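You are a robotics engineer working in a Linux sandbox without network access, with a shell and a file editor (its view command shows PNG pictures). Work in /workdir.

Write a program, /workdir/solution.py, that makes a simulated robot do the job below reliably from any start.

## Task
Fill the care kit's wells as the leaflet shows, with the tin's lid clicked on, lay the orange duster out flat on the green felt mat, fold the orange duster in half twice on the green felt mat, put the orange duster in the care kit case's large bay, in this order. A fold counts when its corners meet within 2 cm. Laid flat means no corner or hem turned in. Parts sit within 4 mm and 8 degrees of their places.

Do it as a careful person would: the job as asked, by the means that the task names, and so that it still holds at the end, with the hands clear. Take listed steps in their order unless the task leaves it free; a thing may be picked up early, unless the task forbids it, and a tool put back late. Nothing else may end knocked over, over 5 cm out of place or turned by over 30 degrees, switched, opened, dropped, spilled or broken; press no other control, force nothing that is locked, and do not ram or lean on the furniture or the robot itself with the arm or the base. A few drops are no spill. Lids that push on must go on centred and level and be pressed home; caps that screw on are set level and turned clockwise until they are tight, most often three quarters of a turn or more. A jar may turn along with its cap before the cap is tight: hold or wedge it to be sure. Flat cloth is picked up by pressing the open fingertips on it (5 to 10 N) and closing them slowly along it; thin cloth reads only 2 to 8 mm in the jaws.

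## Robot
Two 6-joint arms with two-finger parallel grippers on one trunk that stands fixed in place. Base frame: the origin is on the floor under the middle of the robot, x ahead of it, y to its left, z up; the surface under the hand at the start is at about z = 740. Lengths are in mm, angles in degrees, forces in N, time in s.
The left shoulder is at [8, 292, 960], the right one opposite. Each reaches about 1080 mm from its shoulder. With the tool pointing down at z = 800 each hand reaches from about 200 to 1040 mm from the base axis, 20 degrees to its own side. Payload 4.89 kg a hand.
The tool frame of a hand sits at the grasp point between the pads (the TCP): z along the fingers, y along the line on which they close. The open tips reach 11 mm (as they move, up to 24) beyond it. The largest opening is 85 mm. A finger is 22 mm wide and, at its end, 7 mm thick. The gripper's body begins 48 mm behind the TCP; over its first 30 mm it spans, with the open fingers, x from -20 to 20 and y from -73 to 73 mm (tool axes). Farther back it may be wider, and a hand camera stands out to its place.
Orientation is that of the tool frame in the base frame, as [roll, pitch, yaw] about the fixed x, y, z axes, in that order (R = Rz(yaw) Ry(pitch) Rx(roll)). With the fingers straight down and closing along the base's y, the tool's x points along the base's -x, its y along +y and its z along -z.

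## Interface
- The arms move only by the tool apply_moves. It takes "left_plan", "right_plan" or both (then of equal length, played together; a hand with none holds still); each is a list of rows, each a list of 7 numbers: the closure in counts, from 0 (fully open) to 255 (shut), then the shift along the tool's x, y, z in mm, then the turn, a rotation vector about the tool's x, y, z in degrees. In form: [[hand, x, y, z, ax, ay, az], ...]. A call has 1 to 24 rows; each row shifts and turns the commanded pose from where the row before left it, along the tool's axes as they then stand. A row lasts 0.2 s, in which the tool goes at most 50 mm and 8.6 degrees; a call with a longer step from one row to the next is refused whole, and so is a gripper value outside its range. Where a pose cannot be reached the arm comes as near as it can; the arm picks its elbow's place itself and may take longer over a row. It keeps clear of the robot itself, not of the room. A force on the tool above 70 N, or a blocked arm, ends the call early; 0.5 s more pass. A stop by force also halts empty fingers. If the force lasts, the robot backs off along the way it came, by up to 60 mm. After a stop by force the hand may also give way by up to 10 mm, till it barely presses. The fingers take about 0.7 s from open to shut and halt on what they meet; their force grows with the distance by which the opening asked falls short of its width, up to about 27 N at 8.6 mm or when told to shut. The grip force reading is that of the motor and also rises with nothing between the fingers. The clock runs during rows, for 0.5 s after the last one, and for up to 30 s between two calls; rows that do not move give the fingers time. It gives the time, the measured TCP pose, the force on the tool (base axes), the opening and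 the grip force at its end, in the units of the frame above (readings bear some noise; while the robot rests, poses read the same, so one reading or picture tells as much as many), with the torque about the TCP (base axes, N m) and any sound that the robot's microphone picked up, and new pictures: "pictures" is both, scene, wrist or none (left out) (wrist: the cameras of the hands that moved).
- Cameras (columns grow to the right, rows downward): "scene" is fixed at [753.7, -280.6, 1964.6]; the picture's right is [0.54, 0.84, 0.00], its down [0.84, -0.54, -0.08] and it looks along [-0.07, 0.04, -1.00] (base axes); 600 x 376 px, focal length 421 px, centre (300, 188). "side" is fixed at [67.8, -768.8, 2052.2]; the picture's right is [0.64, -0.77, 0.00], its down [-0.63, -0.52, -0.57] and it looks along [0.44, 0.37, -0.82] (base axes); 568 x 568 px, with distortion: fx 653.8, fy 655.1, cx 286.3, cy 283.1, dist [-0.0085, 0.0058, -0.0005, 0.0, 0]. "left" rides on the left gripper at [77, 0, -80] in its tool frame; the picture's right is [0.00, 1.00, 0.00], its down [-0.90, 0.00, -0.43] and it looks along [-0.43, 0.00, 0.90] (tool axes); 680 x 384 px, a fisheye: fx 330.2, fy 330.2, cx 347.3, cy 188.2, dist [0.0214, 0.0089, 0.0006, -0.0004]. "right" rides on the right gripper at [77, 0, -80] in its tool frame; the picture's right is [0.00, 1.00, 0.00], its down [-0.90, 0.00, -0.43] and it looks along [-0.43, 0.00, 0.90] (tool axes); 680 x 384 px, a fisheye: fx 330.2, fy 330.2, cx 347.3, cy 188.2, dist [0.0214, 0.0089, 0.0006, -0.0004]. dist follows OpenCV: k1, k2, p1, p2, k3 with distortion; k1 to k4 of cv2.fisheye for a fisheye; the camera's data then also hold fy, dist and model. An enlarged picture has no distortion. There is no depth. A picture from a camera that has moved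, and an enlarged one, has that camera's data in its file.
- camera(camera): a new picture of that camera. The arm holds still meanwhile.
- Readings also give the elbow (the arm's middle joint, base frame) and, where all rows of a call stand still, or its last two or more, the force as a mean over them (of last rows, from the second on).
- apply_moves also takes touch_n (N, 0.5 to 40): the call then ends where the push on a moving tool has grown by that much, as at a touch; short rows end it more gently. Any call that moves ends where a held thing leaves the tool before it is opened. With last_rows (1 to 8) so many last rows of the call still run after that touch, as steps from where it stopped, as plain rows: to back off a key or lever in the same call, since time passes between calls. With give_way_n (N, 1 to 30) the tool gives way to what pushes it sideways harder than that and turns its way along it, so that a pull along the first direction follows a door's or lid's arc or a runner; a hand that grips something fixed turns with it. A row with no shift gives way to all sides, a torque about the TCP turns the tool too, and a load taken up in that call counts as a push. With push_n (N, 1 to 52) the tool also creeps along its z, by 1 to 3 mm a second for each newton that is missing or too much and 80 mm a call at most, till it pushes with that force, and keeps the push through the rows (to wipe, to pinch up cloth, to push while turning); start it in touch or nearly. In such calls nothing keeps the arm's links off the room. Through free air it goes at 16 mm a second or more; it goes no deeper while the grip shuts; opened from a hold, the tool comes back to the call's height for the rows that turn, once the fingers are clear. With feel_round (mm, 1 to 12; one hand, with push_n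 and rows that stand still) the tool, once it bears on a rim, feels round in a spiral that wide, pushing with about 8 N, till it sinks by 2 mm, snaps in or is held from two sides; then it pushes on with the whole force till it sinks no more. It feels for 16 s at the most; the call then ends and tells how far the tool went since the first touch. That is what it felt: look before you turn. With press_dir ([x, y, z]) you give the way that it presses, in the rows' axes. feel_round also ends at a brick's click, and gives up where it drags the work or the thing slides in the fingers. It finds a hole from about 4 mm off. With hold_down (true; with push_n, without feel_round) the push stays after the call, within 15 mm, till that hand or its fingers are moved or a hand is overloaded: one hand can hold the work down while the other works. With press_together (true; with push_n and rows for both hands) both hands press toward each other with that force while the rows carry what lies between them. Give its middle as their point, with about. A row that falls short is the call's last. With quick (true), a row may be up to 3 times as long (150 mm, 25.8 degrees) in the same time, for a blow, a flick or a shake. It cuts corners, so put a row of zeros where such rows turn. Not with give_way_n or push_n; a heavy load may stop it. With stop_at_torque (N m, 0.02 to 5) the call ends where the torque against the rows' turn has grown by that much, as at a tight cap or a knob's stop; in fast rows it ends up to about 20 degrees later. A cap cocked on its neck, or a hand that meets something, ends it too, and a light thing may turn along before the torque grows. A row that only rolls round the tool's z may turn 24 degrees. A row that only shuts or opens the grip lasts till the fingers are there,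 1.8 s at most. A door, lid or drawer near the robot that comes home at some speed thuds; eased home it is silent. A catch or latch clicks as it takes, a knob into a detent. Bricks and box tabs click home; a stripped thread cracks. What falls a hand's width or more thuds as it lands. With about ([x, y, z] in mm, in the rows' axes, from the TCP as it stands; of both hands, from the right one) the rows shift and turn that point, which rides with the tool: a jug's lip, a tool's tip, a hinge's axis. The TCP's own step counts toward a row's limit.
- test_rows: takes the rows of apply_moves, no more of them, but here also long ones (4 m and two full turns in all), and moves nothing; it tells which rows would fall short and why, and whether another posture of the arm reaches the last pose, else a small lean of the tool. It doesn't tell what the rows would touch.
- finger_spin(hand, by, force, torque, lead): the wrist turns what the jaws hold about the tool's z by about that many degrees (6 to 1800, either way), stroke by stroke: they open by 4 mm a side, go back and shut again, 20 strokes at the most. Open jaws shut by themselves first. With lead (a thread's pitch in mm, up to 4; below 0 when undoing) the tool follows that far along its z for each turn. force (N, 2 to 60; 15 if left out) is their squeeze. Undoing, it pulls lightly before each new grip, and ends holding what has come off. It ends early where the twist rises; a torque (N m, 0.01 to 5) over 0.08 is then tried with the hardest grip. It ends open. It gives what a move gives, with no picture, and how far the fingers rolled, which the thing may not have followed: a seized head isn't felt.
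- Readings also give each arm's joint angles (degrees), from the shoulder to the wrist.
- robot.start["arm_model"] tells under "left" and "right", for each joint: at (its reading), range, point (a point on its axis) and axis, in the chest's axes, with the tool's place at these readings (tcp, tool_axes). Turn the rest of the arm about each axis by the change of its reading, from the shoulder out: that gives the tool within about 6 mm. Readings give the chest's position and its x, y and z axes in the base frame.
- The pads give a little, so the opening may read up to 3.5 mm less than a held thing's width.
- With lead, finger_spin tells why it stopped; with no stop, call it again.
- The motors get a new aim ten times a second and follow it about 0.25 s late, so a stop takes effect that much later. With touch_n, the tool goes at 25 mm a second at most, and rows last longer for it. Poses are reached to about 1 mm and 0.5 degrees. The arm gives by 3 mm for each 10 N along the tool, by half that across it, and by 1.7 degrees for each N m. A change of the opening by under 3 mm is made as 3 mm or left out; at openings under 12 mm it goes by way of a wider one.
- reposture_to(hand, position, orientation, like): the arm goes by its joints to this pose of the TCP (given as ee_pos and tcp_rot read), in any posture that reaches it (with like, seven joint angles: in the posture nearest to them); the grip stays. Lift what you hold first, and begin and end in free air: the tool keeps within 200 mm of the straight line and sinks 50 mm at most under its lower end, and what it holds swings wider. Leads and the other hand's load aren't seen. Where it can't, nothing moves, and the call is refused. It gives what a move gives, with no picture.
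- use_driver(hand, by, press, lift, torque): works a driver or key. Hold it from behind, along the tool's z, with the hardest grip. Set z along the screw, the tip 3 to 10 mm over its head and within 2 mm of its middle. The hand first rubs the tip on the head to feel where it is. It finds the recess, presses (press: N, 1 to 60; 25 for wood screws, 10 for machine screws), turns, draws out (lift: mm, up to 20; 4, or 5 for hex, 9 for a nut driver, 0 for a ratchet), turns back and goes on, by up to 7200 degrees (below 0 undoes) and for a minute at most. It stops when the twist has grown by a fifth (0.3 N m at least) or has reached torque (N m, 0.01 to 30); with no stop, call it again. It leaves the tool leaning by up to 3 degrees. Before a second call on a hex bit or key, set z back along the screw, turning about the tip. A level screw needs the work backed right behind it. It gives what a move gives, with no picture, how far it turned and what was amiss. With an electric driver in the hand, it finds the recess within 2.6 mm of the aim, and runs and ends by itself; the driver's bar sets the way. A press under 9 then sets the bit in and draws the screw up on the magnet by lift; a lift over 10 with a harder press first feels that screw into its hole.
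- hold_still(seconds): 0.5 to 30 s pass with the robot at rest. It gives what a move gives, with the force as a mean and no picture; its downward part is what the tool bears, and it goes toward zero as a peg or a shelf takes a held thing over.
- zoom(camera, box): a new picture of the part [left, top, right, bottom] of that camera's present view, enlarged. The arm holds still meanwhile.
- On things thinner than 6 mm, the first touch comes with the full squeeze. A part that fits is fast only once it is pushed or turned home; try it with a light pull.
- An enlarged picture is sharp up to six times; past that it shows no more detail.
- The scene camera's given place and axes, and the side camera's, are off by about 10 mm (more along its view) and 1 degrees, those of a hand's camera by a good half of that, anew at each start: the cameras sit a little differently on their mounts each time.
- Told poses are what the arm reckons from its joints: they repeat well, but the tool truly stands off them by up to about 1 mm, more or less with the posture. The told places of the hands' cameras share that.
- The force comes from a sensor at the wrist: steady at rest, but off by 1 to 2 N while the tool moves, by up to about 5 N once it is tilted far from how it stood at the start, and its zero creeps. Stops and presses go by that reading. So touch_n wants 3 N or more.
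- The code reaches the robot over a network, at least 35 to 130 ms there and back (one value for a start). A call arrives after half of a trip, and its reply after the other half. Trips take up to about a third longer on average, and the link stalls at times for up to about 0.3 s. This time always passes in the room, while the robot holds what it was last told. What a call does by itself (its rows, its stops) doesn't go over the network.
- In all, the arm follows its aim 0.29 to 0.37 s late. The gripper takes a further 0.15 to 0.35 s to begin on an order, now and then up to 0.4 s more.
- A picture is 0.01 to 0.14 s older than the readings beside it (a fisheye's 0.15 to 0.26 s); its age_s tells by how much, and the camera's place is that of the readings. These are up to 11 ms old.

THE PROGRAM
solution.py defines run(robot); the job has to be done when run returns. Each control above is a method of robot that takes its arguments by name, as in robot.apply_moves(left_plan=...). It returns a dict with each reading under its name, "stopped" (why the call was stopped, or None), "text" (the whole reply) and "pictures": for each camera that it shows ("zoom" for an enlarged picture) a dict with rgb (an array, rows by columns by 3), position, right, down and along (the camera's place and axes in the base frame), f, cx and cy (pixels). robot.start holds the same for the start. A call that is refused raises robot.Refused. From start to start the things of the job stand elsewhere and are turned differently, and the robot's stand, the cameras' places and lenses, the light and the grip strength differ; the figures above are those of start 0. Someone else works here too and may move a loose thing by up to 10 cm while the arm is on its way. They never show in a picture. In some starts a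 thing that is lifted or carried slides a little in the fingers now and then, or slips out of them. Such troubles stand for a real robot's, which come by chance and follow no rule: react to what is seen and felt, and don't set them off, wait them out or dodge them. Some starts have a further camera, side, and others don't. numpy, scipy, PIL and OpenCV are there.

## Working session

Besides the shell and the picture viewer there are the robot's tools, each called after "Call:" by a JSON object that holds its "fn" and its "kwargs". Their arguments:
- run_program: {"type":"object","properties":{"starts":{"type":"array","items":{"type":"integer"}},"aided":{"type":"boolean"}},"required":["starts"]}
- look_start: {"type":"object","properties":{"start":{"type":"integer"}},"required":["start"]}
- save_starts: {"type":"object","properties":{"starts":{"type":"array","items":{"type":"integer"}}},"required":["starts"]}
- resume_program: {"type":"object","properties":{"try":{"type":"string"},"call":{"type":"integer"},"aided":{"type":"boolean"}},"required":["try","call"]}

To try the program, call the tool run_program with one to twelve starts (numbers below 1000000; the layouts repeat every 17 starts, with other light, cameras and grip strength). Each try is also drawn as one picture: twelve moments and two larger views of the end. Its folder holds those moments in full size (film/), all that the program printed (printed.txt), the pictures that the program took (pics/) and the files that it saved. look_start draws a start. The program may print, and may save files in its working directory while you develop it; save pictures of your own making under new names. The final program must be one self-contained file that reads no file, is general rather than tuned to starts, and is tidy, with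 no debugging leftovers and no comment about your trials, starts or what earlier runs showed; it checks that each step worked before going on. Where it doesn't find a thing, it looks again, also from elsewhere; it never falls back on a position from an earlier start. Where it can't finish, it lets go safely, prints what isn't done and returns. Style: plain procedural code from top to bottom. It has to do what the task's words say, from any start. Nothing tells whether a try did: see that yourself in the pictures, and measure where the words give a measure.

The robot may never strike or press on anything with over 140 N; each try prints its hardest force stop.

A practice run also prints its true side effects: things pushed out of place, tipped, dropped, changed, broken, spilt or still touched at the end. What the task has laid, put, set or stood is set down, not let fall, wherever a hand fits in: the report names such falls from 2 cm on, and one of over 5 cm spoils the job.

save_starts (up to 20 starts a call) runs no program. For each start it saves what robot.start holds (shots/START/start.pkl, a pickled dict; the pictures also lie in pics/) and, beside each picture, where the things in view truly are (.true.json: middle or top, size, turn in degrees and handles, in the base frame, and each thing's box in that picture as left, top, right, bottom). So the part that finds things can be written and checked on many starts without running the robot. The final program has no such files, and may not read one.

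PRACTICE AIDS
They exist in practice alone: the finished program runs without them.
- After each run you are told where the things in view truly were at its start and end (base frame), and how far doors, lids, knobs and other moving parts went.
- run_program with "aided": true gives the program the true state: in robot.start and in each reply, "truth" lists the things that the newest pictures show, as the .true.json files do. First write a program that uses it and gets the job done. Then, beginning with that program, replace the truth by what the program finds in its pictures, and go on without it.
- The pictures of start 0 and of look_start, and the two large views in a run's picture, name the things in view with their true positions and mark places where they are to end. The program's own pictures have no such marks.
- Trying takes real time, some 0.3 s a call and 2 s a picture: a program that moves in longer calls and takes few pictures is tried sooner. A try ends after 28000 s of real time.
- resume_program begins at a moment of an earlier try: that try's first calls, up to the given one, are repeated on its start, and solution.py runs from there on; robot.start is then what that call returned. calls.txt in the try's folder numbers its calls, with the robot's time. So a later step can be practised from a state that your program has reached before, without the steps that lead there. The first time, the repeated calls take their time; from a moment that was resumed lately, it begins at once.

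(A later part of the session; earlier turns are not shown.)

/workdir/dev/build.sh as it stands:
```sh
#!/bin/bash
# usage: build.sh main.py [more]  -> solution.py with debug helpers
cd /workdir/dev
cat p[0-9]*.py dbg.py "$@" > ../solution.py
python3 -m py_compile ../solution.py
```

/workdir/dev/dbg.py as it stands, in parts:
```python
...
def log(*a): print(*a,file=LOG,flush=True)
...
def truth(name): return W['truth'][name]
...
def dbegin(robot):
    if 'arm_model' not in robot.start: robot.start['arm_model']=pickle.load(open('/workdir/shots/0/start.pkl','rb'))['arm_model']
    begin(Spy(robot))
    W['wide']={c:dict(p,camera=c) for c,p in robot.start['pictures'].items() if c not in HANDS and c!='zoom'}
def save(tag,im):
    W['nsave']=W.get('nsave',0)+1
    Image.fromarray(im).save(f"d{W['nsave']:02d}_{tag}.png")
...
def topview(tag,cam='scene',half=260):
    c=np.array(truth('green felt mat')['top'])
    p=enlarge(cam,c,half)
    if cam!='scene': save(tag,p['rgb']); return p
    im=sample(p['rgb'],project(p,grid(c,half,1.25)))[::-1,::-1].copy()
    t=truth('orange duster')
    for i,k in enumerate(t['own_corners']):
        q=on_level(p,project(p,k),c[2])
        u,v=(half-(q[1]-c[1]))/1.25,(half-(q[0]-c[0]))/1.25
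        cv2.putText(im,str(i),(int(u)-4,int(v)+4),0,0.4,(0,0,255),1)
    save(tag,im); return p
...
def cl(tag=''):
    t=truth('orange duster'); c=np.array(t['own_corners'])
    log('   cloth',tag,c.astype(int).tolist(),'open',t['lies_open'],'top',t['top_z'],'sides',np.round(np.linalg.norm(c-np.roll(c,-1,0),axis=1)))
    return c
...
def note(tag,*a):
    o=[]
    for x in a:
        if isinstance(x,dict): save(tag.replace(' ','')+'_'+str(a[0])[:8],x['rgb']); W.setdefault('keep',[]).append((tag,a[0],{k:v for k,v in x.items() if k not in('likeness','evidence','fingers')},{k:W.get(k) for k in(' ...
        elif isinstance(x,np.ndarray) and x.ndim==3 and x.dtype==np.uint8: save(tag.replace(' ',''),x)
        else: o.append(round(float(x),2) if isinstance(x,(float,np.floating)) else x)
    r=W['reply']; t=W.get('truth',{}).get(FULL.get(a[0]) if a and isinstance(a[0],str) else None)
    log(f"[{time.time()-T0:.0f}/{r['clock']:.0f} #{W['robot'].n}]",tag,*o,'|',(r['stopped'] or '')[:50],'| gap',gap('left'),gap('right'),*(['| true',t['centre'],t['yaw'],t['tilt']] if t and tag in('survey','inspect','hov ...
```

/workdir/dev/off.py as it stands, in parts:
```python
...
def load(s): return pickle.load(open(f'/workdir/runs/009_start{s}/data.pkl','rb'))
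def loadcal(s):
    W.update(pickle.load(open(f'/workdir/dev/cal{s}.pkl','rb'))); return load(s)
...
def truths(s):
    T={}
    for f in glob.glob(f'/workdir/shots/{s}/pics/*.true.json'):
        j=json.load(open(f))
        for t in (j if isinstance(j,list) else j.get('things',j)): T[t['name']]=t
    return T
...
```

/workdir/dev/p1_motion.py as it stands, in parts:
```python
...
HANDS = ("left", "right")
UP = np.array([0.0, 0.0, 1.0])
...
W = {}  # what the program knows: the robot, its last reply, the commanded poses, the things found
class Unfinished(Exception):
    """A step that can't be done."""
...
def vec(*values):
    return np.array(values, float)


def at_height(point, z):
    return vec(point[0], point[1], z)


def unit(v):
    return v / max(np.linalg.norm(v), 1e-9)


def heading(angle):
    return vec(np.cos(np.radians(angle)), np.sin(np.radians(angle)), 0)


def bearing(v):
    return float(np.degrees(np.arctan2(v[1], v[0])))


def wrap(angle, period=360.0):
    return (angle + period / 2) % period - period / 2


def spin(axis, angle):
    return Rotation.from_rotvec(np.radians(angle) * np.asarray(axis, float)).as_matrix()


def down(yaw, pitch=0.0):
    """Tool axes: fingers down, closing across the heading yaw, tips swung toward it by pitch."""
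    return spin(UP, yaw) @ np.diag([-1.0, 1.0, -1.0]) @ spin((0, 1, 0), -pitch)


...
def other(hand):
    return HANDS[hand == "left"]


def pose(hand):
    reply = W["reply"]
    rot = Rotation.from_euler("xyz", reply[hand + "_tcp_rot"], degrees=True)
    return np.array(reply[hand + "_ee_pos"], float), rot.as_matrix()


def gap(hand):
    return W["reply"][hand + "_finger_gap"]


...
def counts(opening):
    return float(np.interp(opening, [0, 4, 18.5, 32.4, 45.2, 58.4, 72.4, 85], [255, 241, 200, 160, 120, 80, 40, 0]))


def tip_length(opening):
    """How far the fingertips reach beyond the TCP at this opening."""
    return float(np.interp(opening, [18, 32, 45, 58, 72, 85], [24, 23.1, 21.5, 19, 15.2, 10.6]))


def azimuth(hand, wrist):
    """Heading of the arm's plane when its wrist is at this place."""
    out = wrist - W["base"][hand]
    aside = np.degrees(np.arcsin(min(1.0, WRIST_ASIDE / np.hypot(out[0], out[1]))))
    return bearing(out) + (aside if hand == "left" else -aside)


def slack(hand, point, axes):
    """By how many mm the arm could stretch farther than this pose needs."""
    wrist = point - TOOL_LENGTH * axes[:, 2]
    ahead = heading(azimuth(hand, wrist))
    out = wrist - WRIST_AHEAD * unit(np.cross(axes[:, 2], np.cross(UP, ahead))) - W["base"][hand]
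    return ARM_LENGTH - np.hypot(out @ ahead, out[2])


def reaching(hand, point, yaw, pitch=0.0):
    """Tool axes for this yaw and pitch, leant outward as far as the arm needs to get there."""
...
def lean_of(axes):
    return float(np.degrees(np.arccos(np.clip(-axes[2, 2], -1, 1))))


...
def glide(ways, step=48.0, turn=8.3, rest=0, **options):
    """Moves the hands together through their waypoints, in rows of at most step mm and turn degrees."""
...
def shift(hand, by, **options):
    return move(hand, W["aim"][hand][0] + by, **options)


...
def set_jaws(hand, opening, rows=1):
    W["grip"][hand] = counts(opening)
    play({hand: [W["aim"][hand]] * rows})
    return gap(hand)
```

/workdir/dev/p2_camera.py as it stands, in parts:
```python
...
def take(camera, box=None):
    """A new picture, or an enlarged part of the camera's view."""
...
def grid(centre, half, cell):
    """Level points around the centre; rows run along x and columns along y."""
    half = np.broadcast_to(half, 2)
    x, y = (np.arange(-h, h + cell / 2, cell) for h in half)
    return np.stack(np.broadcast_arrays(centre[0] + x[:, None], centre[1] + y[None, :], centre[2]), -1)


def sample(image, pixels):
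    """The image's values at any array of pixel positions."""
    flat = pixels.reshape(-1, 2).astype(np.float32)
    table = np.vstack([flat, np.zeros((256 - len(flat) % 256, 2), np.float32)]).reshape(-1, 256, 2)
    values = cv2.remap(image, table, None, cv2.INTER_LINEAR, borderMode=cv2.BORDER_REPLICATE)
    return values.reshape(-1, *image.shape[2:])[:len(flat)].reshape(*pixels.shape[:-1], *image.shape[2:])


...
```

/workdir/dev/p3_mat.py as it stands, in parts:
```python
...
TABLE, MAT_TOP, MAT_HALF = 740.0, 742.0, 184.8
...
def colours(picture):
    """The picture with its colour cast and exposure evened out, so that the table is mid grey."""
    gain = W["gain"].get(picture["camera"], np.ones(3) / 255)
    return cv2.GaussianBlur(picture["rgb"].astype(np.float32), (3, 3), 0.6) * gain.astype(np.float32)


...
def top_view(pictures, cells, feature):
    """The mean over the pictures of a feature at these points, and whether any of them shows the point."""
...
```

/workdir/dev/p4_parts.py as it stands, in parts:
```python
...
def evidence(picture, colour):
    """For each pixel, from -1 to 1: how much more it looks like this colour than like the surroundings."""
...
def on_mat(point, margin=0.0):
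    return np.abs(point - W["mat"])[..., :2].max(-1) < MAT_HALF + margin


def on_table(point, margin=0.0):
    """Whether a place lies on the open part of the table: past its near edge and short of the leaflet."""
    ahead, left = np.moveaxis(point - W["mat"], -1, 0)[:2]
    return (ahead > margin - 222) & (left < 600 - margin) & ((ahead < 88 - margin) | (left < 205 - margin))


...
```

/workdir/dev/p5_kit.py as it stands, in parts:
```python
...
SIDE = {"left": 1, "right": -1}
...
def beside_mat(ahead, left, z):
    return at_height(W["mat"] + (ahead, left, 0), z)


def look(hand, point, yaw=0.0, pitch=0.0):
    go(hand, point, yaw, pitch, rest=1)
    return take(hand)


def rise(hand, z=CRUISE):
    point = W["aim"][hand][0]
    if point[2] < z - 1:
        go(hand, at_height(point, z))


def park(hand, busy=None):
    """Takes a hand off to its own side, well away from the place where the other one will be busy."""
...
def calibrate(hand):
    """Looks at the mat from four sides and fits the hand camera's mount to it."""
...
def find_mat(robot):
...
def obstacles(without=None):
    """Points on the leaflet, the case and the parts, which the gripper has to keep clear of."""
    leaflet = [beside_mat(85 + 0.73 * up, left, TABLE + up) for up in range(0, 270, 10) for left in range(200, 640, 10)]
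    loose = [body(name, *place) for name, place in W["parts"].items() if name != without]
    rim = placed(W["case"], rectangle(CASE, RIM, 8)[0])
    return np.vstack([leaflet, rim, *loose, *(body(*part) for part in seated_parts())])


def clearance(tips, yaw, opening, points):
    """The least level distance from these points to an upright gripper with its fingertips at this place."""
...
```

View /workdir/pics/a.png

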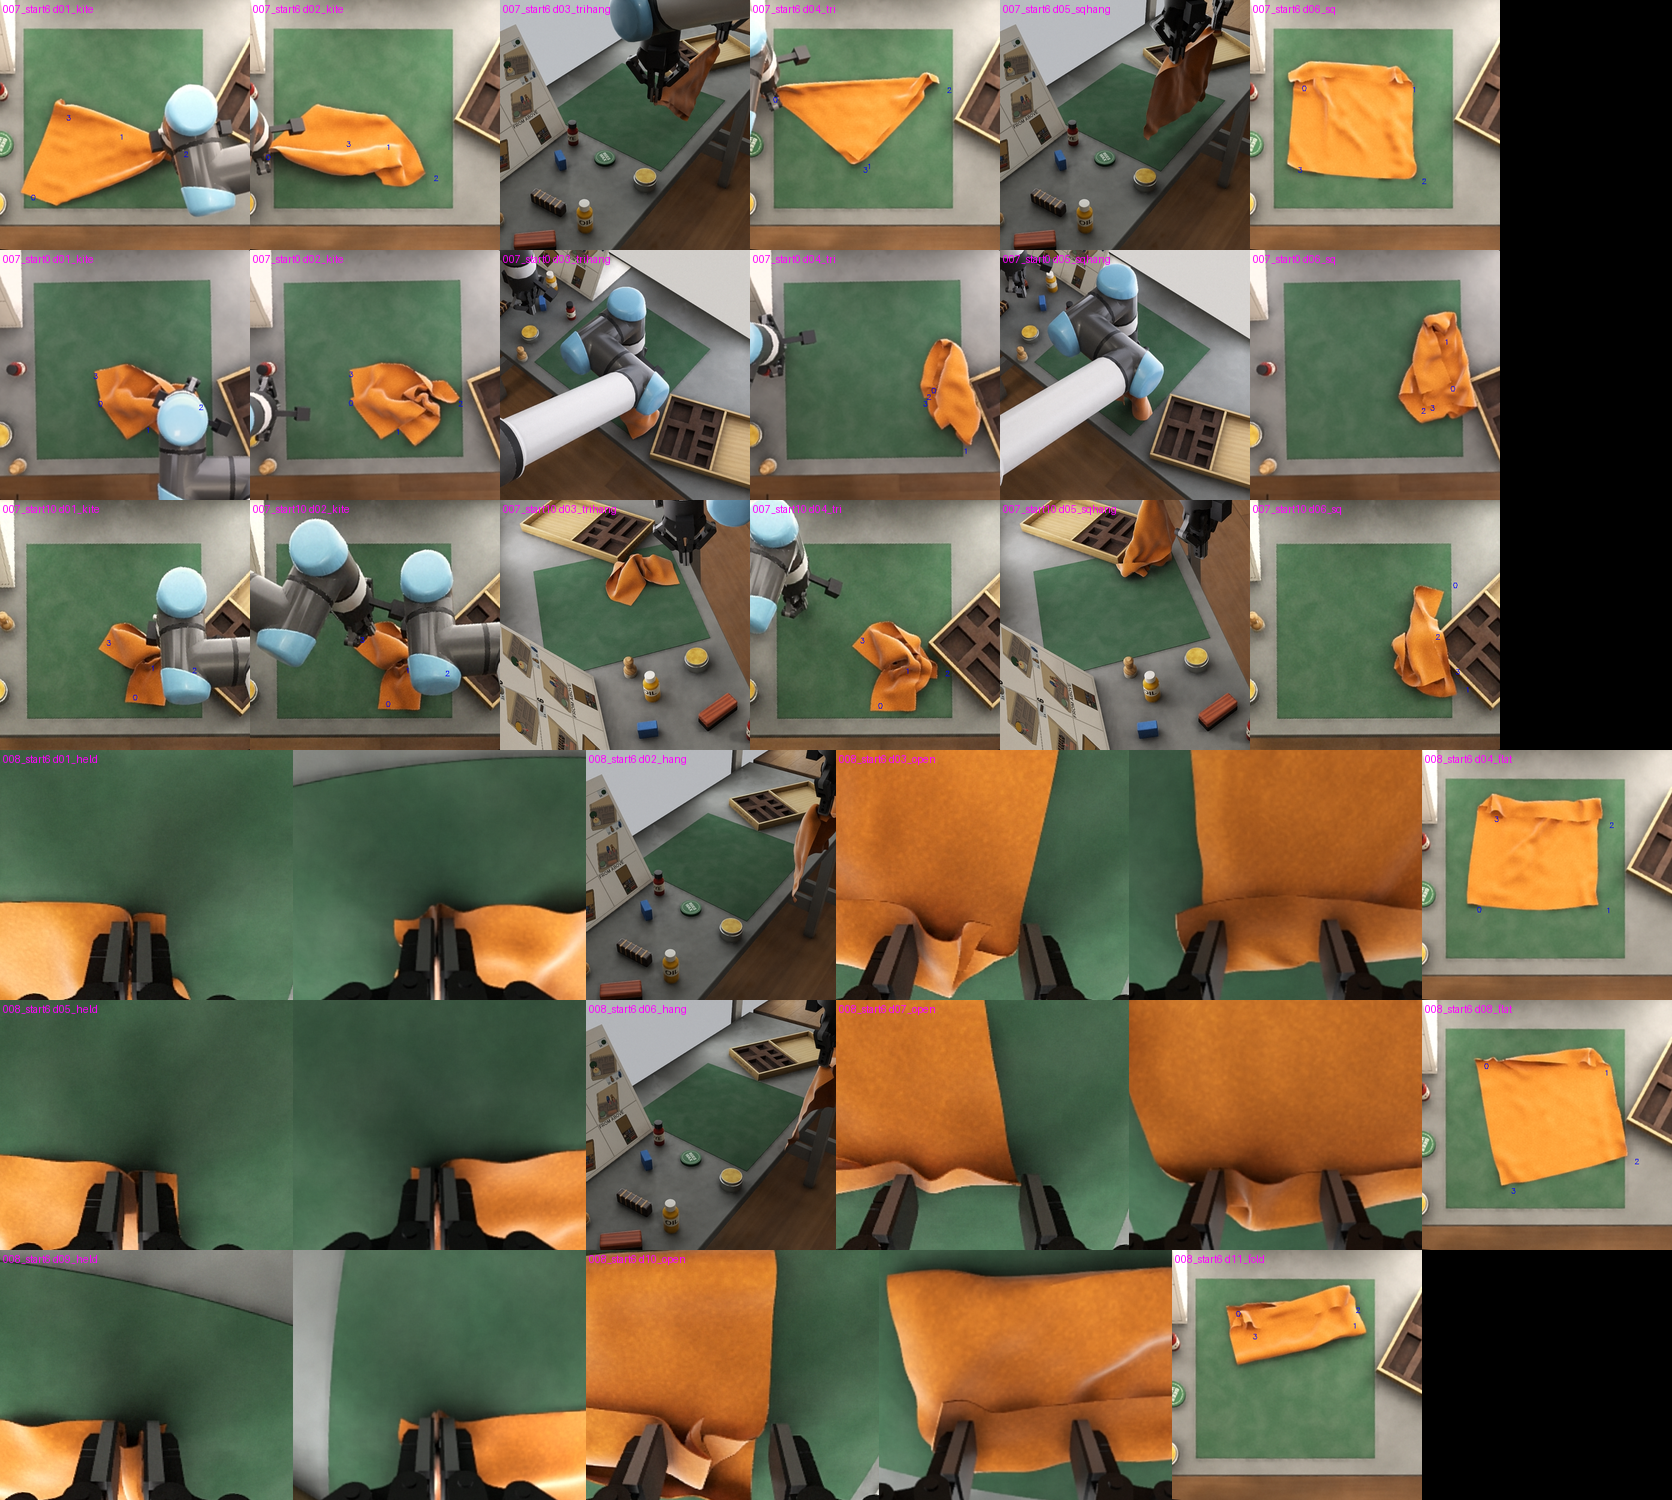

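```bash
cd /workdir; cat > /tmp/a.py <<'E'
exec(open('/workdir/dev/off.py').read())
import os
for s in sorted(map(int,os.listdir('shots'))):
    st=pickle.load(open(f'shots/{s}/start.pkl','rb')); T=truths(s)
    m=np.array(T['green felt mat']['top']); p=st['pictures']['scene']
    d=p['position']-m
    c=T.get('care kit case'); b=T.get("care kit case's large bay")
    print(s,m[:2],'scene',d.round(),'tilt',round(np.degrees(np.arccos(d[2]/np.linalg.norm(d)))),'f',round(p['f']),p['rgb'].shape[:2],'side' in st['pictures'],'case',c and (np.array(c['centre'])-m)[:2],c and c['yaw'],'bay',b and (np.array(b['top'])-m)[:2])
E
python3 /tmp/a.py
```

```text
0 [ 720. -180.] scene [  34. -101. 1223.] tilt 5 f 421 (376, 600) True case [ -51. -386.] -158.0 bay [ -22. -459.]
1 [520.  20.] scene [-262. -187. 1184.] tilt 15 f 478 (376, 600) True case [ -16. -395.] -80.0 bay [  61. -381.]
2 [ 720. -130.] scene [ -79.  186. 1207.] tilt 10 f 333 (376, 600) True case [  13. -328.] 100.0 bay [ -64. -341.]
3 [ 720. -230.] scene [-444.  110. 1122.] tilt 22 f 472 (376, 600) True case [ -74. -314.] 16.0 bay [ -95. -239.]
4 [ 870. -180.] scene [ 158. -166. 1211.] tilt 11 f 328 (376, 600) True case [  -9. -364.] -34.0 bay [  35. -299.]
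5 [770. -80.] scene [ -59.  -97. 1232.] tilt 5 f 306 (376, 600) True case [ -26. -352.] 19.0 bay [ -52. -279.]
6 [670. -30.] scene [-301.    2. 1210.] tilt 14 f 507 (376, 600) True case [  -4. -379.] 151.0 bay [ -41. -448.]
7 [820. -80.] scene [ 159.  332. 1193.] tilt 17 f 316 (376, 600) True case [  53. -379.] -56.0 bay [ 118. -335.]
8 [770. -30.] scene [-451. -235. 1137.] tilt 24 f 434 (376, 600) True case [ -42. -327.] -17.0 bay [ -19. -252.]
9 [ 770. -180.] scene [ 144.   46. 1239.] tilt 7 f 459 (376, 600) True case [ -13. -416.] -136.0 bay [  41. -472.]
10 [ 770. -130.] scene [-466.  -46. 1188.] tilt 22 f 489 (376, 600) True case [   4. -311.] -133.0 bay [  61. -364.]
11 [ 670. -180.] scene [ -94. -237. 1181.] tilt 12 f 328 (376, 600) True case [  36. -328.] -85.0 bay [ 114. -320.]
12 [770. -30.] scene [  94.  255. 1197.] tilt 13 f 299 (376, 600) True case [  68. -350.] -68.0 bay [ 141. -321.]
13 [870. -30.] scene [ -44.   83. 1216.] tilt 4 f 287 (376, 600) True case [ -27. -353.] 20.0 bay [ -55. -279.]
14 [ 720. -180.] scene [ 120.  312. 1165.] tilt 16 f 326 (376, 600) True case [  33. -349.] -105.0 bay [ 108. -369.]
15 [670. -80.] scene [  89. -503. 1518.] tilt 19 f 386 (376, 600) True case [  28. -418.] 117.0 bay [ -42. -454.]
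16 [ 720. -180.] scene [  93. -181. 1132.] tilt 10 f 308 (376, 600) True case [  -5. -256.] -79.0 bay [  71. -241.]
```

```bash
cd /workdir; sed -n 58,75p dev/p4_parts.py; grep -n "def on_mat" -A18 dev/p4_parts.py; cat dev/x11.py; grep -h "heap pinch" runs/01[456]*/log.txt | cut -c1-150
```

```text
    """For each pixel, from -1 to 1: how much more it looks like this colour than like the surroundings."""
    known = picture.setdefault("evidence", {})
    if colour not in known:
        rival = 40 + sum(likeness(picture, name) / (3 if name in SURROUNDINGS else 25) for name in PALETTE if name != colour)
        known[colour] = np.clip(np.log(likeness(picture, colour) / rival) / 3, -1, 1) * (fingers(picture) == 0)
    return known[colour]


def skeleton(name):
    """For each layer of a shape, points round its bottom and its top, in the part's own axes."""
    turn = np.radians(np.arange(7.5, 360, 15))
    ring = np.column_stack([np.cos(turn), np.sin(turn)])
    layers = []
    for _, bottom, top, low, high, *box in SHAPES[name]:
        cuts = [np.sign(ring) * (half - 1.5, box[0] - 1.5) + 1.5 * ring + (box[1], 0) if box else half * ring
                for half in (low, high)]
        layers.append(np.column_stack([np.vstack(cuts), np.repeat((bottom, top), len(ring))]))
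    return np.array(layers)
143:def on_mat(point, margin=0.0):
144-    return np.abs(point - W["mat"])[..., :2].max(-1) < MAT_HALF + margin
145-
146-
147-def on_table(point, margin=0.0):
148-    """Whether a place lies on the open part of the table: past its near edge and short of the leaflet."""
149-    ahead, left = np.moveaxis(point - W["mat"], -1, 0)[:2]
150-    return (ahead > margin - 222) & (left < 600 - margin) & ((ahead < 88 - margin) | (left < 205 - margin))
151-
152-
153-def in_case(point, margin=0.0):
154-    local = (point - W["case"][:3]) @ spin(UP, W["case"][3])
155-    return (np.abs(local[..., 0]) < CASE[2] + margin) & (np.abs(local[..., 1]) < CASE[3] + margin)
156-
157-
158-def grounded(point):
159-    """The point under this one on the table, the mat or the inside of the case."""
160-    if in_case(point, -6):
161-        return at_height(point, W["case"][2] + (FLOOR if (point - W["case"][:3]) @ heading(W["case"][3] + 90) > -9 else FOAM))
def drop(name,how):
    fetch(name)
    spot={'mat':relay_spot(),'bay':case_point(10,80,6),'rim':case_point(0,169,6),'foam':case_point(-10,-80,20)}[how[0]]
    yaw=azimuth('right',spot)+how[3]
    carry('right',name,spot,yaw)
    p=W['aim']['right'][0]
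    R=spin(heading(yaw),how[2])@down(yaw,how[1])
    move('right',at_height(p,how[4]),R); set_jaws('right',85,3); rise('right'); W['lost']=(name,pose('right')[0]+(40,30,0))
    take('scene'); t=truth(FULL[name]); log('DROPPED',name,how,t['centre'],t['yaw'],t['tilt'])
def run(robot):
    dbegin(robot)
    try:
        find_mat(robot); park('right'); calibrate('left'); park('left')
        pictures=calibrate('right'); find_case()
        q=fit_outlines([('mat',p) for p in pictures]+[('case',look_into_case(t)) for t in (0,-90,90)],(7,4,2,2),True)
        key=(round(W['mat'][0],-1),round(W['mat'][1],-1))
        plan={(520,20):[('dye',('mat',-55,0,30,840)),('slicker',('rim',0,0,0,860)),('lid',('foam',0,0,0,830))],
              (670,-30):[('dauber',('mat',-55,0,-60,830)),('oil',('rim',0,0,0,880)),('tin',('bay',0,0,0,850))],
              (870,-30):[('eraser',('mat',0,55,0,830)),('brush',('rim',0,0,90,860)),('dye',('bay',-55,0,90,850))],
              (670,-80):[('slicker',('mat',0,58,0,830)),('oil',('mat',-55,0,120,840)),('dauber',('foam',0,0,0,860))]}[key]
        for name,how in plan:
            try:
                drop(name,how)
                if name=='lid': fetch(name); set_down('right',name)
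                else: fill(name)
            except Unfinished as e: log('UNFINISHED',e); W.pop('lost',None)
    except Unfinished as e: log('UNFINISHED',e)
    finally: pickle.dump(W.get('keep'),open('keep.pkl','wb'))
[332/170 #84] heap pinch [-96. 152.   8.] [-72.9 209.7   8. ] 8.4 |  | gap 66.4 8.4
[483/235 #113] heap pinch [-36. -80.   8.] [-23.2 -84.4   8. ] 2.4 |  | gap 66.4 2.4
[789/385 #192] heap pinch [108. -60.   8.] [ 99.8 -42.    8. ] 2.0 |  | gap 66.4 2.0
[982/488 #241] heap pinch [  8. -24.   8.] [  9.2 -23.2   8. ] 6.0 |  | gap 85.3 6.0
[326/167 #88] heap pinch [-112.  112.    8.] [-136.8  165.     8. ] 8.0 |  | gap 66.4 8.0
[629/358 #195] heap pinch [-108.  108.    8.] [-129.   174.7    8. ] 10.8 |  | gap 40.0 10.8
[490/281 #171] heap pinch [-136.  152.    8.] [-124.7  203.1    8. ] 6.4 |  | gap 40.0 6.4
[192/83 #44] heap pinch [-76. 184.   8.] [-76.8 200.6   8. ] 1.5 |  | gap 85.3 1.5
[429/214 #121] heap pinch [-116.  116.    8.] [-130.   168.5    8. ] 8.0 |  | gap 84.8 8.0
[907/449 #248] heap pinch [ 84. -40.   8.] [181.  -62.5   8. ] 10.8 |  | gap 40.0 10.8
[1077/511 #277] heap pinch [ 64. -36.   8.] [ 62.3 -35.1   8. ] 7.6 |  | gap 40.0 7.6
[1260/573 #306] heap pinch [108. -40.   8.] [118.5 -30.2   8. ] 6.0 |  | gap 40.0 6.0
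[1444/633 #335] heap pinch [100. -68.   8.] [106.  -45.4   8. ] 6.0 |  | gap 40.0 6.0
[1604/695 #364] heap pinch [ 36. -16.   8.] [ 38.  -14.1   8. ] 5.2 |  | gap 40.0 5.2
[1743/753 #393] heap pinch [ 84. -44.   8.] [ 83.1 -53.    8. ] 2.8 |  | gap 40.0 2.8
[1932/835 #437] heap pinch [108. -60.   8.] [181.8 -89.8   8. ] 4.1 |  | gap 85.3 4.1
[152/80 #44] heap pinch [-112.  144.    8.] [-109.6  206.5    8. ] 7.1 |  | gap 85.3 7.1
[186/79 #44] heap pinch [-32. 104.   8.] [-30.  183.2   8. ] 3.6 |  | gap 85.3 3.6
[168/81 #44] heap pinch [-108.  108.    8.] [-133.5  184.3    8. ] 1.6 |  | gap 85.1 1.6
[766/438 #245] heap pinch [-96. 124.   8.] [-128.7  192.5    8. ] 2.2 |  | gap 44.3 2.2
[912/492 #274] heap pinch [ 16. -96.   8.] [ 37.9 -77.6   8. ] 5.0 |  | gap 44.3 5.0
[1045/540 #303] heap pinch [44.  4.  8.] [53.1  5.   8. ] 3.6 |  | gap 44.3 3.6
[1180/588 #332] heap pinch [ 76. -56.   8.] [ 89.2 -53.    8. ] 6.8 |  | gap 44.3 6.8
[1354/641 #361] heap pinch [108. -60.   8.] [178.6 -61.1   8. ] 5.8 |  | gap 44.3 5.8
[1517/690 #390] heap pinch [108. -56.   8.] [177.2 -55.1   8. ] 4.3 |  | gap 44.3 4.3
[1658/739 #419] heap pinch [108. -56.   8.] [179.3 -33.6   8. ] 5.0 |  | gap 44.3 5.0
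[1806/789 #448] heap pinch [120. -48.   8.] [124.2 -51.3   8. ] 4.3 |  | gap 44.3 4.3
[440/264 #142] heap pinch [-44.  84.   8.] [-45.9  84.8   8. ] 3.6 |  | gap 85.1 3.6
[618/335 #173] heap pinch [  4. -76.   8.] [  4.5 -78.5   8. ] 4.3 |  | gap 85.1 4.3
[796/402 #204] heap pinch [ 96. -72.   8.] [ 94.9 -75.6   8. ] 10.1 |  | gap 85.1 10.1
[546/358 #207] heap pinch [-80.  92.   8.] [-85.5  93.3   8. ] 9.6 |  | gap 44.4 9.6
[756/450 #255] heap pinch [ 60. -48.   8.] [ 76.4 -65.2   8. ] 6.4 |  | gap 85.2 6.4
[674/430 #237] heap pinch [-24. 108.   8.] [-23.1 111.4   8. ] 4.3 |  | gap 49.2 4.3
[282/162 #91] heap pinch [-92. 100.   8.] [-90.4 101.9   8. ] 5.9 |  | gap 45.5 5.9
[504/267 #143] heap pinch [ 40. -76.   8.] [ 38.8 -74.9   8. ] 2.0 |  | gap 45.5 2.0
```

```bash
cd /workdir; cat > dev/p6_cloth.py <<'E'


# ---------------------------------------------------------------- handling the duster

NO_SHIFT = np.zeros(3)


def pinch_pose(hand, spot, yaw, opening=45):
    """The pose with both fingertips on this spot, pitched as far as the arm needs; None where it can't reach."""
    for pitch in sorted(range(-40, 29, 2), key=abs):
        axes = down(yaw, pitch)
        point = at_height(spot, MAT_TOP + 2 + 11 * abs(np.sin(np.radians(pitch)))) - tip_length(opening) * axes[:, 2]
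        if slack(hand, point + 30 * UP, axes) > 12:
            return point, axes
    return None


def work_jaws(fixed, openings, **options):
    """Takes the jaws through these openings; fixed gives for each hand the side of a finger that stays put."""
    plans = {}
    for hand, side in fixed.items():
        point, axes = W["aim"][hand]
        plans[hand + "_plan"] = [[counts(after), *(axes.T @ side * (before - after) / 2).tolist(), 0, 0, 0]
                                 for before, after in zip(openings, openings[1:])]
    W["reply"] = W["robot"].apply_moves(**plans, **options)
    for hand in fixed:
        W["grip"][hand], W["aim"][hand] = counts(openings[-1]), pose(hand)


def pinch(grips, opening=45):
    """Presses the open fingertips on the cloth and closes them along it. Tells whether each hand has cloth.

    A grip is a spot, a yaw and the side of the finger that stays put."""
    ways = {}
    for hand, (spot, yaw, _) in grips.items():
        W["grip"][hand] = counts(opening)
        point, axes = pinch_pose(hand, spot, yaw, opening)
        high = at_height(point, 880)
        ways[hand] = [(high, reaching(hand, high, yaw)), (point + 30 * UP, axes), (point + 12 * UP, axes)]
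    glide(ways, step=40)
    for hand in grips:
        shift(hand, -24 * UP, step=4, touch_n=4)
    work_jaws({hand: grip[2] for hand, grip in grips.items()}, (opening, *np.linspace(opening, 14, 5), 0), push_n=7)
    note("pinch", *[(hand, (pose(hand)[0] - W["mat"]).round().tolist(), round(lean_of(pose(hand)[1]))) for hand in grips])
    return all(gap(hand) > 0.7 for hand in grips)


def let_go(fixed, opening=45):
    """Opens the jaws and lifts the hands off the cloth."""
    work_jaws(fixed, np.linspace(0, opening, 4))
    glide({hand: [(W["aim"][hand][0] + 70 * UP, W["aim"][hand][1])] for hand in fixed}, step=25)


def sweep(hand, points, yaw, pitch=0.0, **options):
    return glide({hand: [(point, reaching(hand, point, yaw, pitch)) for point in points]}, **options)


def move_duster_aside():
    """Peels the heap off the parts that it may cover, and lays it on the mat's far right quarter."""
    heap, points = W["duster"], obstacles()
    outside = heap[~on_mat(heap, -10)]
    covered = (outside if len(outside) > 30 else heap).mean(0)
    inset = MAT_HALF - np.abs(heap - W["mat"])[:, :2].max(1)
    depth = np.array([np.sum(np.linalg.norm(heap - cell, axis=1) < 22) for cell in heap]) / 95
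    merit = np.minimum(inset, 75) + 150 * np.minimum(depth, 0.95) - 0.3 * np.linalg.norm(heap - covered, axis=1)
    for spot in heap[np.argsort(-merit)]:
        yaws = azimuth("right", spot) + vec(0, 30, -30, 60, -60, 90)
        yaws = [yaw for yaw in yaws if clearance(at_height(spot, MAT_TOP), yaw, 50, points) > 12
                and pinch_pose("right", spot, yaw, 50)]
        if yaws:
            break
    else:
        return
    park("left", spot)
    pinch({"right": (spot, yaws[0], NO_SHIFT)}, 50)
    sweep("right", [at_height(spot, 800), at_height(covered, 880), at_height(covered, 1090)], yaws[0], step=20)
    sweep("right", [beside_mat(-110, -40, 1090), beside_mat(-60, -40, 930), beside_mat(110, -40, 790)], yaws[0], step=35)
    set_jaws("right", 50)
    rise("right")
E
cat > dev/p7_flat.py <<'E'


# ---------------------------------------------------------------- laying the duster flat

DUSTER, CELL, STEP = 260.0, 1.5, 3.0


def outline_of(pictures, z=745.0):
    """The duster's outline, counter-clockwise at even steps, and how creased it is just inside each point."""
    cells = grid(beside_mat(0, 30, z), (255, 300), CELL)
    views = [top_view([picture], cells, lambda picture: evidence(picture, "duster")) for picture in pictures]
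    orange = np.min([np.where(seen, value, 2) for value, seen in views], 0)
    labels, count = ndimage.label(ndimage.binary_opening((orange > -0.2) & (orange < 2) & on_table(cells, -15), iterations=2))
    if not count:
        return None
    covered = ndimage.binary_fill_holes(labels == 1 + np.argmax(np.bincount(labels.ravel())[1:]))
    border = max(cv2.findContours(covered.astype(np.uint8), cv2.RETR_EXTERNAL, cv2.CHAIN_APPROX_NONE)[0], key=len)[:, 0]
    points = ndimage.gaussian_filter1d(cells[border[:, 1], border[:, 0]], 1, axis=0, mode="wrap")
    points = points if area(points) > 0 else points[::-1]
    along = np.concatenate([[0], np.cumsum(np.linalg.norm(np.diff(points, axis=0), axis=1))])
    points = np.column_stack([np.interp(np.arange(0, along[-1], STEP), along, column) for column in points.T])
    shade = [top_view([picture], cells, lambda picture: np.log(colours(picture)[..., 0] + 0.05))[0] for picture in pictures]
    inner = ndimage.binary_erosion(covered, iterations=4)
    slope = np.max([ndimage.gaussian_gradient_magnitude(one, 1) * ndimage.binary_erosion(seen, iterations=4)
                    for one, (_, seen) in zip(shade, views)], 0)
    creased = cv2.blur(np.clip(slope / 0.02 - 0.5, 0, 1) * inner, (41, 41)) / (cv2.blur(1.0 * inner, (41, 41)) + 1e-3)
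    W['dbg'] = (cells, covered, slope, inner)
    return points, sample(creased.astype(np.float32), ((points - cells[0, 0]) / CELL)[:, 1::-1])


def area(points):
    return np.cross(points, np.roll(points, -1, 0))[:, 2].sum() / 2


def view_duster():
    """Looks down on the mat with both hands. Returns the duster's outline and its creases."""
    for hand in HANDS:
        W["grip"][hand] = 0.0
        rise(hand)
    for ahead, left in ((-125, 0), (-60, 60), (-170, -40)):
        points = {hand: beside_mat(ahead, left + SIDE[hand] * 115, 1050) for hand in HANDS}
        glide({hand: [(point, reaching(hand, point, 0))] for hand, point in points.items()}, rest=1)
        pictures = [take(hand) for hand in HANDS]
        found = outline_of(pictures)
        if found is not None and area(found[0]) > 6000:
            show(pictures, *found)
            return found
    raise Unfinished("the duster isn't found")


def directions(vectors):
    return vectors / np.maximum(np.linalg.norm(vectors, axis=-1, keepdims=True), 1e-9)


def corner_merits(outline, creased):
    """For each point of the outline, from 0 to 1: how much it looks like a corner of one smooth layer."""
    merit = 1 - np.minimum(1.5 * creased, 0.8)
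    for leg in (6, 14):
        back, ahead = (directions(np.roll(outline, shift, 0) - outline) for shift in (leg, -leg))
        angle = np.degrees(np.arctan2(np.cross(ahead, back)[:, 2], np.sum(ahead * back, 1))) % 360
        merit = merit / (1 + ((angle - 92) / 24) ** 2)
    return merit


def hem_grips(outline, first, steps):
    """The grips that take a stretch of the outline by its ends, best first: the cloth's side, and each hand's grip."""
    ends = outline[np.array([first + 11, first + steps - 11]) % len(outline)]
    along = unit(ends[1] - ends[0])
    inward = np.cross(UP, along)
    for side in (-1, 1):
        yaw = bearing(side * inward)
        spots = dict(zip(HANDS[::side], ends + 11 * inward))
        grips = {hand: (spot, yaw, -SIDE[hand] * heading(yaw + 90)) for hand, spot in spots.items()}
        if abs(yaw) < 115 and all(pinch_pose(hand, *grip[:2]) for hand, grip in grips.items()):
            return side, grips
    return None


def best_hem(outline, creased):
    """The straight stretch of the outline that is most like a whole hem: its merit, the cloth's side and the grips."""
    corners, count, choices = corner_merits(outline, creased), len(outline), []
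    for steps in range(76, min(92, count // 2)):
        indices = (np.arange(count)[:, None] + np.arange(steps + 1)) % count
        chord = outline[indices[:, -1]] - outline
        astray = np.abs(np.cross(directions(chord)[:, None], outline[indices] - outline[:, None])[..., 2]).max(1)
        length = np.linalg.norm(chord, axis=1)
        merit = corners + corners[indices[:, -1]] - astray / 30 - creased[indices].mean(1) + length / 500
        choices += [(merit[first], first, steps) for first in np.flatnonzero((length > 222) & (astray < 28))]
    for merit, first, steps in sorted(choices, reverse=True)[:400]:
        found = hem_grips(outline, first, steps)
        if found:
            return merit, *found
    return -9, None, None


def together(ways, span, yaw=0.0, pitch=0.0, **options):
    """Moves both hands, span apart, with their middle through these points."""
    points = {hand: [way + SIDE[hand] * span / 2 * heading(yaw + 90) for way in ways] for hand in HANDS}
    return glide({hand: [(point, reaching(hand, point, yaw, pitch)) for point in points[hand]] for hand in HANDS}, **options)


def lay_by_hem(side, grips):
    """Lifts the duster by a hem, pulls that taut, and draws the duster over the mat with the same face up."""
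    if pinch(grips):
        left, right = (pose(hand)[0] for hand in HANDS)
        span, yaw = np.linalg.norm((left - right)[:2]), grips["left"][1]
        middle = at_height((left + right) / 2, 860) + 40 * side * heading(yaw)
        together([middle], span, yaw, step=30)
        together([at_height((middle + beside_mat(-100, 20, 0)) / 2, 1000)], span, yaw / 2)
        together([beside_mat(-110, 20, 1060)], span)
        glide({hand: [(W["aim"][hand][0] + SIDE[hand] * vec(0, 345 - span, 0) / 2, W["aim"][hand][1])] for hand in HANDS},
              step=4, touch_n=3.5)
        taut = np.linalg.norm(pose("left")[0] - pose("right")[0]) - 5
        note("stretch", side, span, taut)
        if side < 0:
            ways = ((-265, 1060), (-265, 830), (-190, 795), (50, 785), (75, 770))
        else:
            ways = ((110, 1045), (-120, 815), (-160, 785), (-185, 770))
        together([beside_mat(ways[0][0], 20, ways[0][1])], taut, rest=2)
        together([beside_mat(ahead, 20, z) for ahead, z in ways[1:]], taut, step=35)
        note("laid", side)
    let_go({hand: -SIDE[hand] * W["aim"][hand][1][:, 1] * np.sign(W["aim"][hand][1][1, 1]) for hand in HANDS})


def lay_by_corner(outline, creased, flip):
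    """Lifts the duster by its likeliest corner, so that it falls out of its folds, and draws it over the mat."""
    for index in np.argsort(-corner_merits(outline, creased)):
        inward = unit(outline[(index + 14) % len(outline)] + outline[index - 14] - 2 * outline[index])
        spot, yaw = outline[index] + 32 * inward, bearing(inward if flip else -inward)
        hands = [hand for hand in HANDS[::-1] if pinch_pose(hand, spot, yaw) and abs(wrap(yaw - azimuth(hand, spot))) < 170]
        if hands:
            break
    hand = hands[0]
    note("corner", hand, flip, corner_merits(outline, creased)[index])
    park(other(hand), spot)
    if pinch({hand: (spot, yaw, NO_SHIFT)}):
        sweep(hand, [at_height(spot + 40 * inward, 880), at_height(spot + 60 * inward, 1110)], yaw, step=35)
        sweep(hand, [beside_mat(-265, 150, 1110)], -36, rest=2)
        sweep(hand, [beside_mat(-265, 150, 830), beside_mat(-190, 95, 795), beside_mat(55, -80, 785), beside_mat(70, -90, 770)], -36, step=35)
        note("drawn")
    let_go({hand: NO_SHIFT})


def fit_corners(outline):
    """The corners of the four-sided figure that fits the outline, and how far the outline strays from it."""
    box = cv2.boxPoints(cv2.minAreaRect(outline[:, :2].astype(np.float32)))
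    corners = np.column_stack([box, np.full(4, outline[0, 2])])
    corners = corners if area(corners) > 0 else corners[::-1]
    for _ in range(3):
        sides = directions(np.roll(corners, -1, 0) - corners)
        offsets = np.cross(sides[:, None], outline - corners[:, None])[..., 2]
        lines = []
        for side in range(4):
            own = outline[np.abs(offsets).argmin(0) == side, :2]
            if len(own) < 5:
                return corners, 99.0
            dx, dy, x, y = cv2.fitLine(own.astype(np.float32), cv2.DIST_HUBER, 2, 0.01, 0.01).ravel()
            lines.append(np.cross((x, y, 1), (x + dx, y + dy, 1)))
        crossings = np.cross(np.roll(lines, 1, 0), lines)
        corners[:, :2] = crossings[:, :2] / (crossings[:, 2:] + 1e-9)
    missing = np.linalg.norm(outline - corners[:, None], axis=2).min(1)
    return corners, max(np.abs(offsets).min(0).max(), missing.max())


def side_lengths(corners):
    return np.linalg.norm(np.roll(corners, -1, 0) - corners, axis=1)


def lay_flat():
    """Works the duster till it lies open on the mat. Returns its corners."""
    for attempt in range(ROUNDS):
        outline, creased = view_duster()
        corners, astray = fit_corners(outline)
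        note("flat?", area(outline) / DUSTER ** 2, side_lengths(corners), astray)
        if astray < 11 and side_lengths(corners).min() > DUSTER - 14 and on_mat(corners, 5).all():
            return corners
        merit, side, grips = best_hem(outline, creased)
        note("hem", merit, side, grips and round(grips["left"][1]))
        if merit > 0.3:
            lay_by_hem(side, grips)
        else:
            lay_by_corner(outline, creased, FLIP(attempt))
    raise Unfinished("the duster doesn't come to lie flat")
E
cat > dev/p8_fold.py <<'E'


# ---------------------------------------------------------------- folding the duster and putting it away

def fold_first(corners):
    """Lifts the flat duster by its middle line with both hands, and lays the two hanging halves down toward the robot."""
    middles = (corners + np.roll(corners, -1, 0)) / 2
    left = np.argmax(middles[:, 1])
    along = unit(middles[left] - middles[left - 2])
    yaw = bearing(along) - 90
    spots = {"left": middles[left] - 24 * along, "right": middles[left - 2] + 24 * along}
    if pinch({hand: (spots[hand], yaw - 90 * SIDE[hand], NO_SHIFT) for hand in HANDS}):
        middle, half = (spots["left"] + spots["right"]) / 2, np.linalg.norm(spots["left"] - spots["right"]) / 2

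        def poses(point, yaw, tilt):
            places = {hand: point + SIDE[hand] * half * heading(yaw + 90) for hand in HANDS}
            return {hand: (place, spin(heading(yaw + 90), -tilt) @ down(yaw - 90 * SIDE[hand])) for hand, place in places.items()}

        ways = [poses(at_height(middle, 800), yaw, 0), poses(at_height(middle, 915), yaw, 12), poses(beside_mat(50, 15, 905), 0, 25)]
        glide({hand: [way[hand] for way in ways] for hand in HANDS}, step=25, rest=2)
        note("hang1", take("left"), take("right"))
        ways = [poses(beside_mat(ahead, 15, z), 0, tilt) for ahead, z, tilt in ((0, 875, 25), (-130, 790, 35), (-160, 770, 35))]
        glide({hand: [way[hand] for way in ways] for hand in HANDS}, step=20, rest=1)
        note("laid1", take("left"), take("right"))
    let_go({hand: NO_SHIFT for hand in HANDS}, 24)


def fold_second(corners):
    """Lifts the halved duster by its middle and lays it down toward the right."""
    middles = (corners + np.roll(corners, -1, 0)) / 2
    left = np.argmax(middles[:, 1])
    yaw, middle = bearing(middles[left] - middles[left - 2]) - 90, middles.mean(0)
    park("left")
    if pinch({"right": (middle, yaw, NO_SHIFT)}):
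        def pose_at(left, z, tilt):
            return beside_mat(-70, left, z), spin((1, 0, 0), tilt) @ down(0)

        glide({"right": [(at_height(middle, 800), down(yaw)), (at_height(middle, 915), down(yaw)), pose_at(120, 905, 20)]}, step=25, rest=2)
        note("hang2", look("left", beside_mat(-70, 400, 830), -90, 55))
        glide({"right": [pose_at(70, 875, 25), pose_at(-50, 790, 35), pose_at(-80, 772, 35)]}, step=20, rest=1)
        note("laid2", take("right"))
    let_go({"right": NO_SHIFT}, 26)
E
cat >> dev/dbg.py <<'E'
def show(pictures,outline,creased):
    cells,covered,slope,inner=W['dbg']
    im=top_view(pictures,cells,lambda p:p['rgb'][...,0])[0]
    rgb=np.dstack([top_view(pictures,cells,lambda p:colours(p)[...,k])[0] for k in range(3)])
    im=np.clip(rgb*255,0,255).astype(np.uint8).copy()
    def px(p): q=(np.array(p,float)-cells[0,0])/CELL; return (int(round(q[1])),int(round(q[0])))
    m=corner_merits(outline,creased)
    for p,c in zip(outline,creased): cv2.circle(im,px(p),0,(255,255,255))
    t=W.get('truth',{}).get('orange duster')
    if t:
        for k in t['own_corners']: cv2.circle(im,px(k),3,(0,0,255),1)
    im=im[::-1,::-1].copy()
    for i in range(len(m)):
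        if m[i]>0.15 and m[i]>=m[np.arange(i-8,i+9)%len(m)].max():
            u,v=px(outline[i]); cv2.putText(im,f'{m[i]:.1f}',(im.shape[1]-u,im.shape[0]-v),0,0.45,(255,255,0),1)
    if t: cv2.putText(im,f"{t['lies_open']}",(5,330),0,0.6,(255,255,255),2)
    save('top',im)
    W.setdefault('views',[]).append(dict(pictures=[{k:v for k,v in p.items() if k not in('likeness','evidence','fingers')} for p in pictures],truth=t,W={k:W.get(k) for k in('case','mount','gain','mat')}))
    pickle.dump(W['views'],open('views.pkl','wb'))
    if t: cl()
def cl(tag=''):
    t=truth('orange duster'); c=np.array(t['own_corners'])
    log('   cloth',tag,(c-W['mat']).astype(int).tolist(),'open',t['lies_open'],'top',t['top_z']-742,'sides',np.round(np.linalg.norm(c-np.roll(c,-1,0),axis=1)),'diag',np.round(np.linalg.norm(c[:2]-c[2:],axis=1)))
    return c
E
cat > dev/y1.py <<'E'
ROUNDS=6
def FLIP(a): return (a+int(round(W['mat'][0]/50)))%2==0
def run(robot):
    dbegin(robot)
    try:
        find_mat(robot); park('right'); calibrate('left'); park('left'); calibrate('right')
        t=truth('care kit case'); W['case']=vec(*t['centre'][:2],740,t['yaw'])
        corners=lay_flat()
        fold_first(corners)
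        outline,_=view_duster(); corners,astray=fit_corners(outline); note('fold1',side_lengths(corners),astray)
        fold_second(corners)
        outline,_=view_duster(); corners,astray=fit_corners(outline); note('fold2',side_lengths(corners),astray)
    except Unfinished as e: log('UNFINISHED',e)
    except Exception:
        import traceback; log(traceback.format_exc())
E
sed -i "s/if isinstance(x,dict): save(tag.replace(' ','')+'_'+str(a\[0\])\[:8\],x\['rgb'\]); W.setdefault('keep',\[\]).append((tag,a\[0\],/if isinstance(x,dict): save(tag.replace(' ','')+('_'+a[0][:8] if isinstance(a[0],str) else ''),x['rgb']); W.setdefault('keep',[]).append((tag,str(a[0])[:9],/" dev/dbg.py
dev/build.sh y1.py && cat > /tmp/a.py <<'E'
exec(open('/workdir/dev/off.py').read())
d=loadcal(2); print(type(d), d.keys() if isinstance(d,dict) else len(d))
E
python3 /tmp/a.py
```

```text
<class 'tuple'> 3
```

```bash
cd /workdir; cat dev/x6.py | head -30; cat > /tmp/a.py <<'E'
exec(open('/workdir/dev/off.py').read())
d=loadcal(2)
for x in d: print(type(x), list(x.keys()) if isinstance(x,dict) else len(x))
print(W.keys())
E
python3 /tmp/a.py
```

```text
SIDE={'left':1,'right':-1}
def run(robot):
    dbegin(robot); m=np.array(truth('green felt mat')['top']); D=[]
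    def shot(h,tag,p,yaw,pitch=0):
        r=go(h,p,yaw,pitch,rest=2)
        if r: log(tag,r)
        q=take(h); q['tag']=tag; q['pose']=pose(h); D.append(q)
    def park(h): go(h,vec(min(m[0]-150,600),m[1]+SIDE[h]*430,1000),0)
    park('left')
    for h in ('right','left'):
        s=SIDE[h]
        shot(h,'cal',vec(m[0]-40,m[1]+s*20,1080),0)
        shot(h,'cal',vec(m[0]-60,m[1]+s*110,960),s*80)
        shot(h,'cal',vec(m[0]-110,m[1]+s*120,900),0)
        shot(h,'cal',vec(m[0]-60,m[1]+s*110,960),-s*80)
        if h=='right':
            t=truth('care kit case'); c=np.array(t['centre']); b=np.array(truth("care kit case's large bay")['top'])
            w=c-unit(at_height(b-c,0))*85
            shot(h,'case',at_height(c,1020),0)
            for k in (0,90,180):
                shot(h,'case',at_height(w,870),wrap(t['yaw'],90)-90+k)
            park(h)
    shot('left','parts',vec(m[0]-60,m[1]+330,1080),0)
    shot('left','parts',vec(m[0]-100,m[1]+200,1000),0)
    shot('left','parts',vec(m[0]-100,m[1]+450,1000),0)
    for n in ('beeswax tin','beeswax tin lid','buffing brush','edge slicker','suede eraser','wool dauber','leather dye bottle','leather oil bottle'):
        t=truth(n); y=t['yaw']+(90 if n=='suede eraser' else 0)
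        shot('left',n,at_height(t['centre'],865),wrap(y,180) if t['size'][0]!=t['size'][1] else 0)
    pickle.dump((D,W['truth'],robot.start),open('data.pkl','wb'))
<class 'list'> 23
<class 'dict'> ['care kit case', 'beeswax tin', 'buffing brush', 'leather oil bottle', 'leather dye bottle', 'wool dauber', 'edge slicker', 'suede eraser', 'beeswax tin lid', 'orange duster', 'green felt mat', "care kit case's large bay", 'kit leaflet']
<class 'dict'> ['stopped', 'text', 'clock', 'left_ee_pos', 'left_tcp_rot', 'left_ft_force', 'left_torque', 'left_finger_gap', 'left_grip_force', 'left_joint angles', 'left_elbow', 'right_ee_pos', 'right_tcp_rot', 'right_ft_force', 'right_torque', 'right_finger_gap', 'right_grip_force', 'right_joint angles', 'right_elbow', 'chest position', 'chest axes', 'truth', 'pictures', 'arm_model']
dict_keys(['mount', 'gain', 'base', 'mat', 'case', 'mat place', 'filled'])
```

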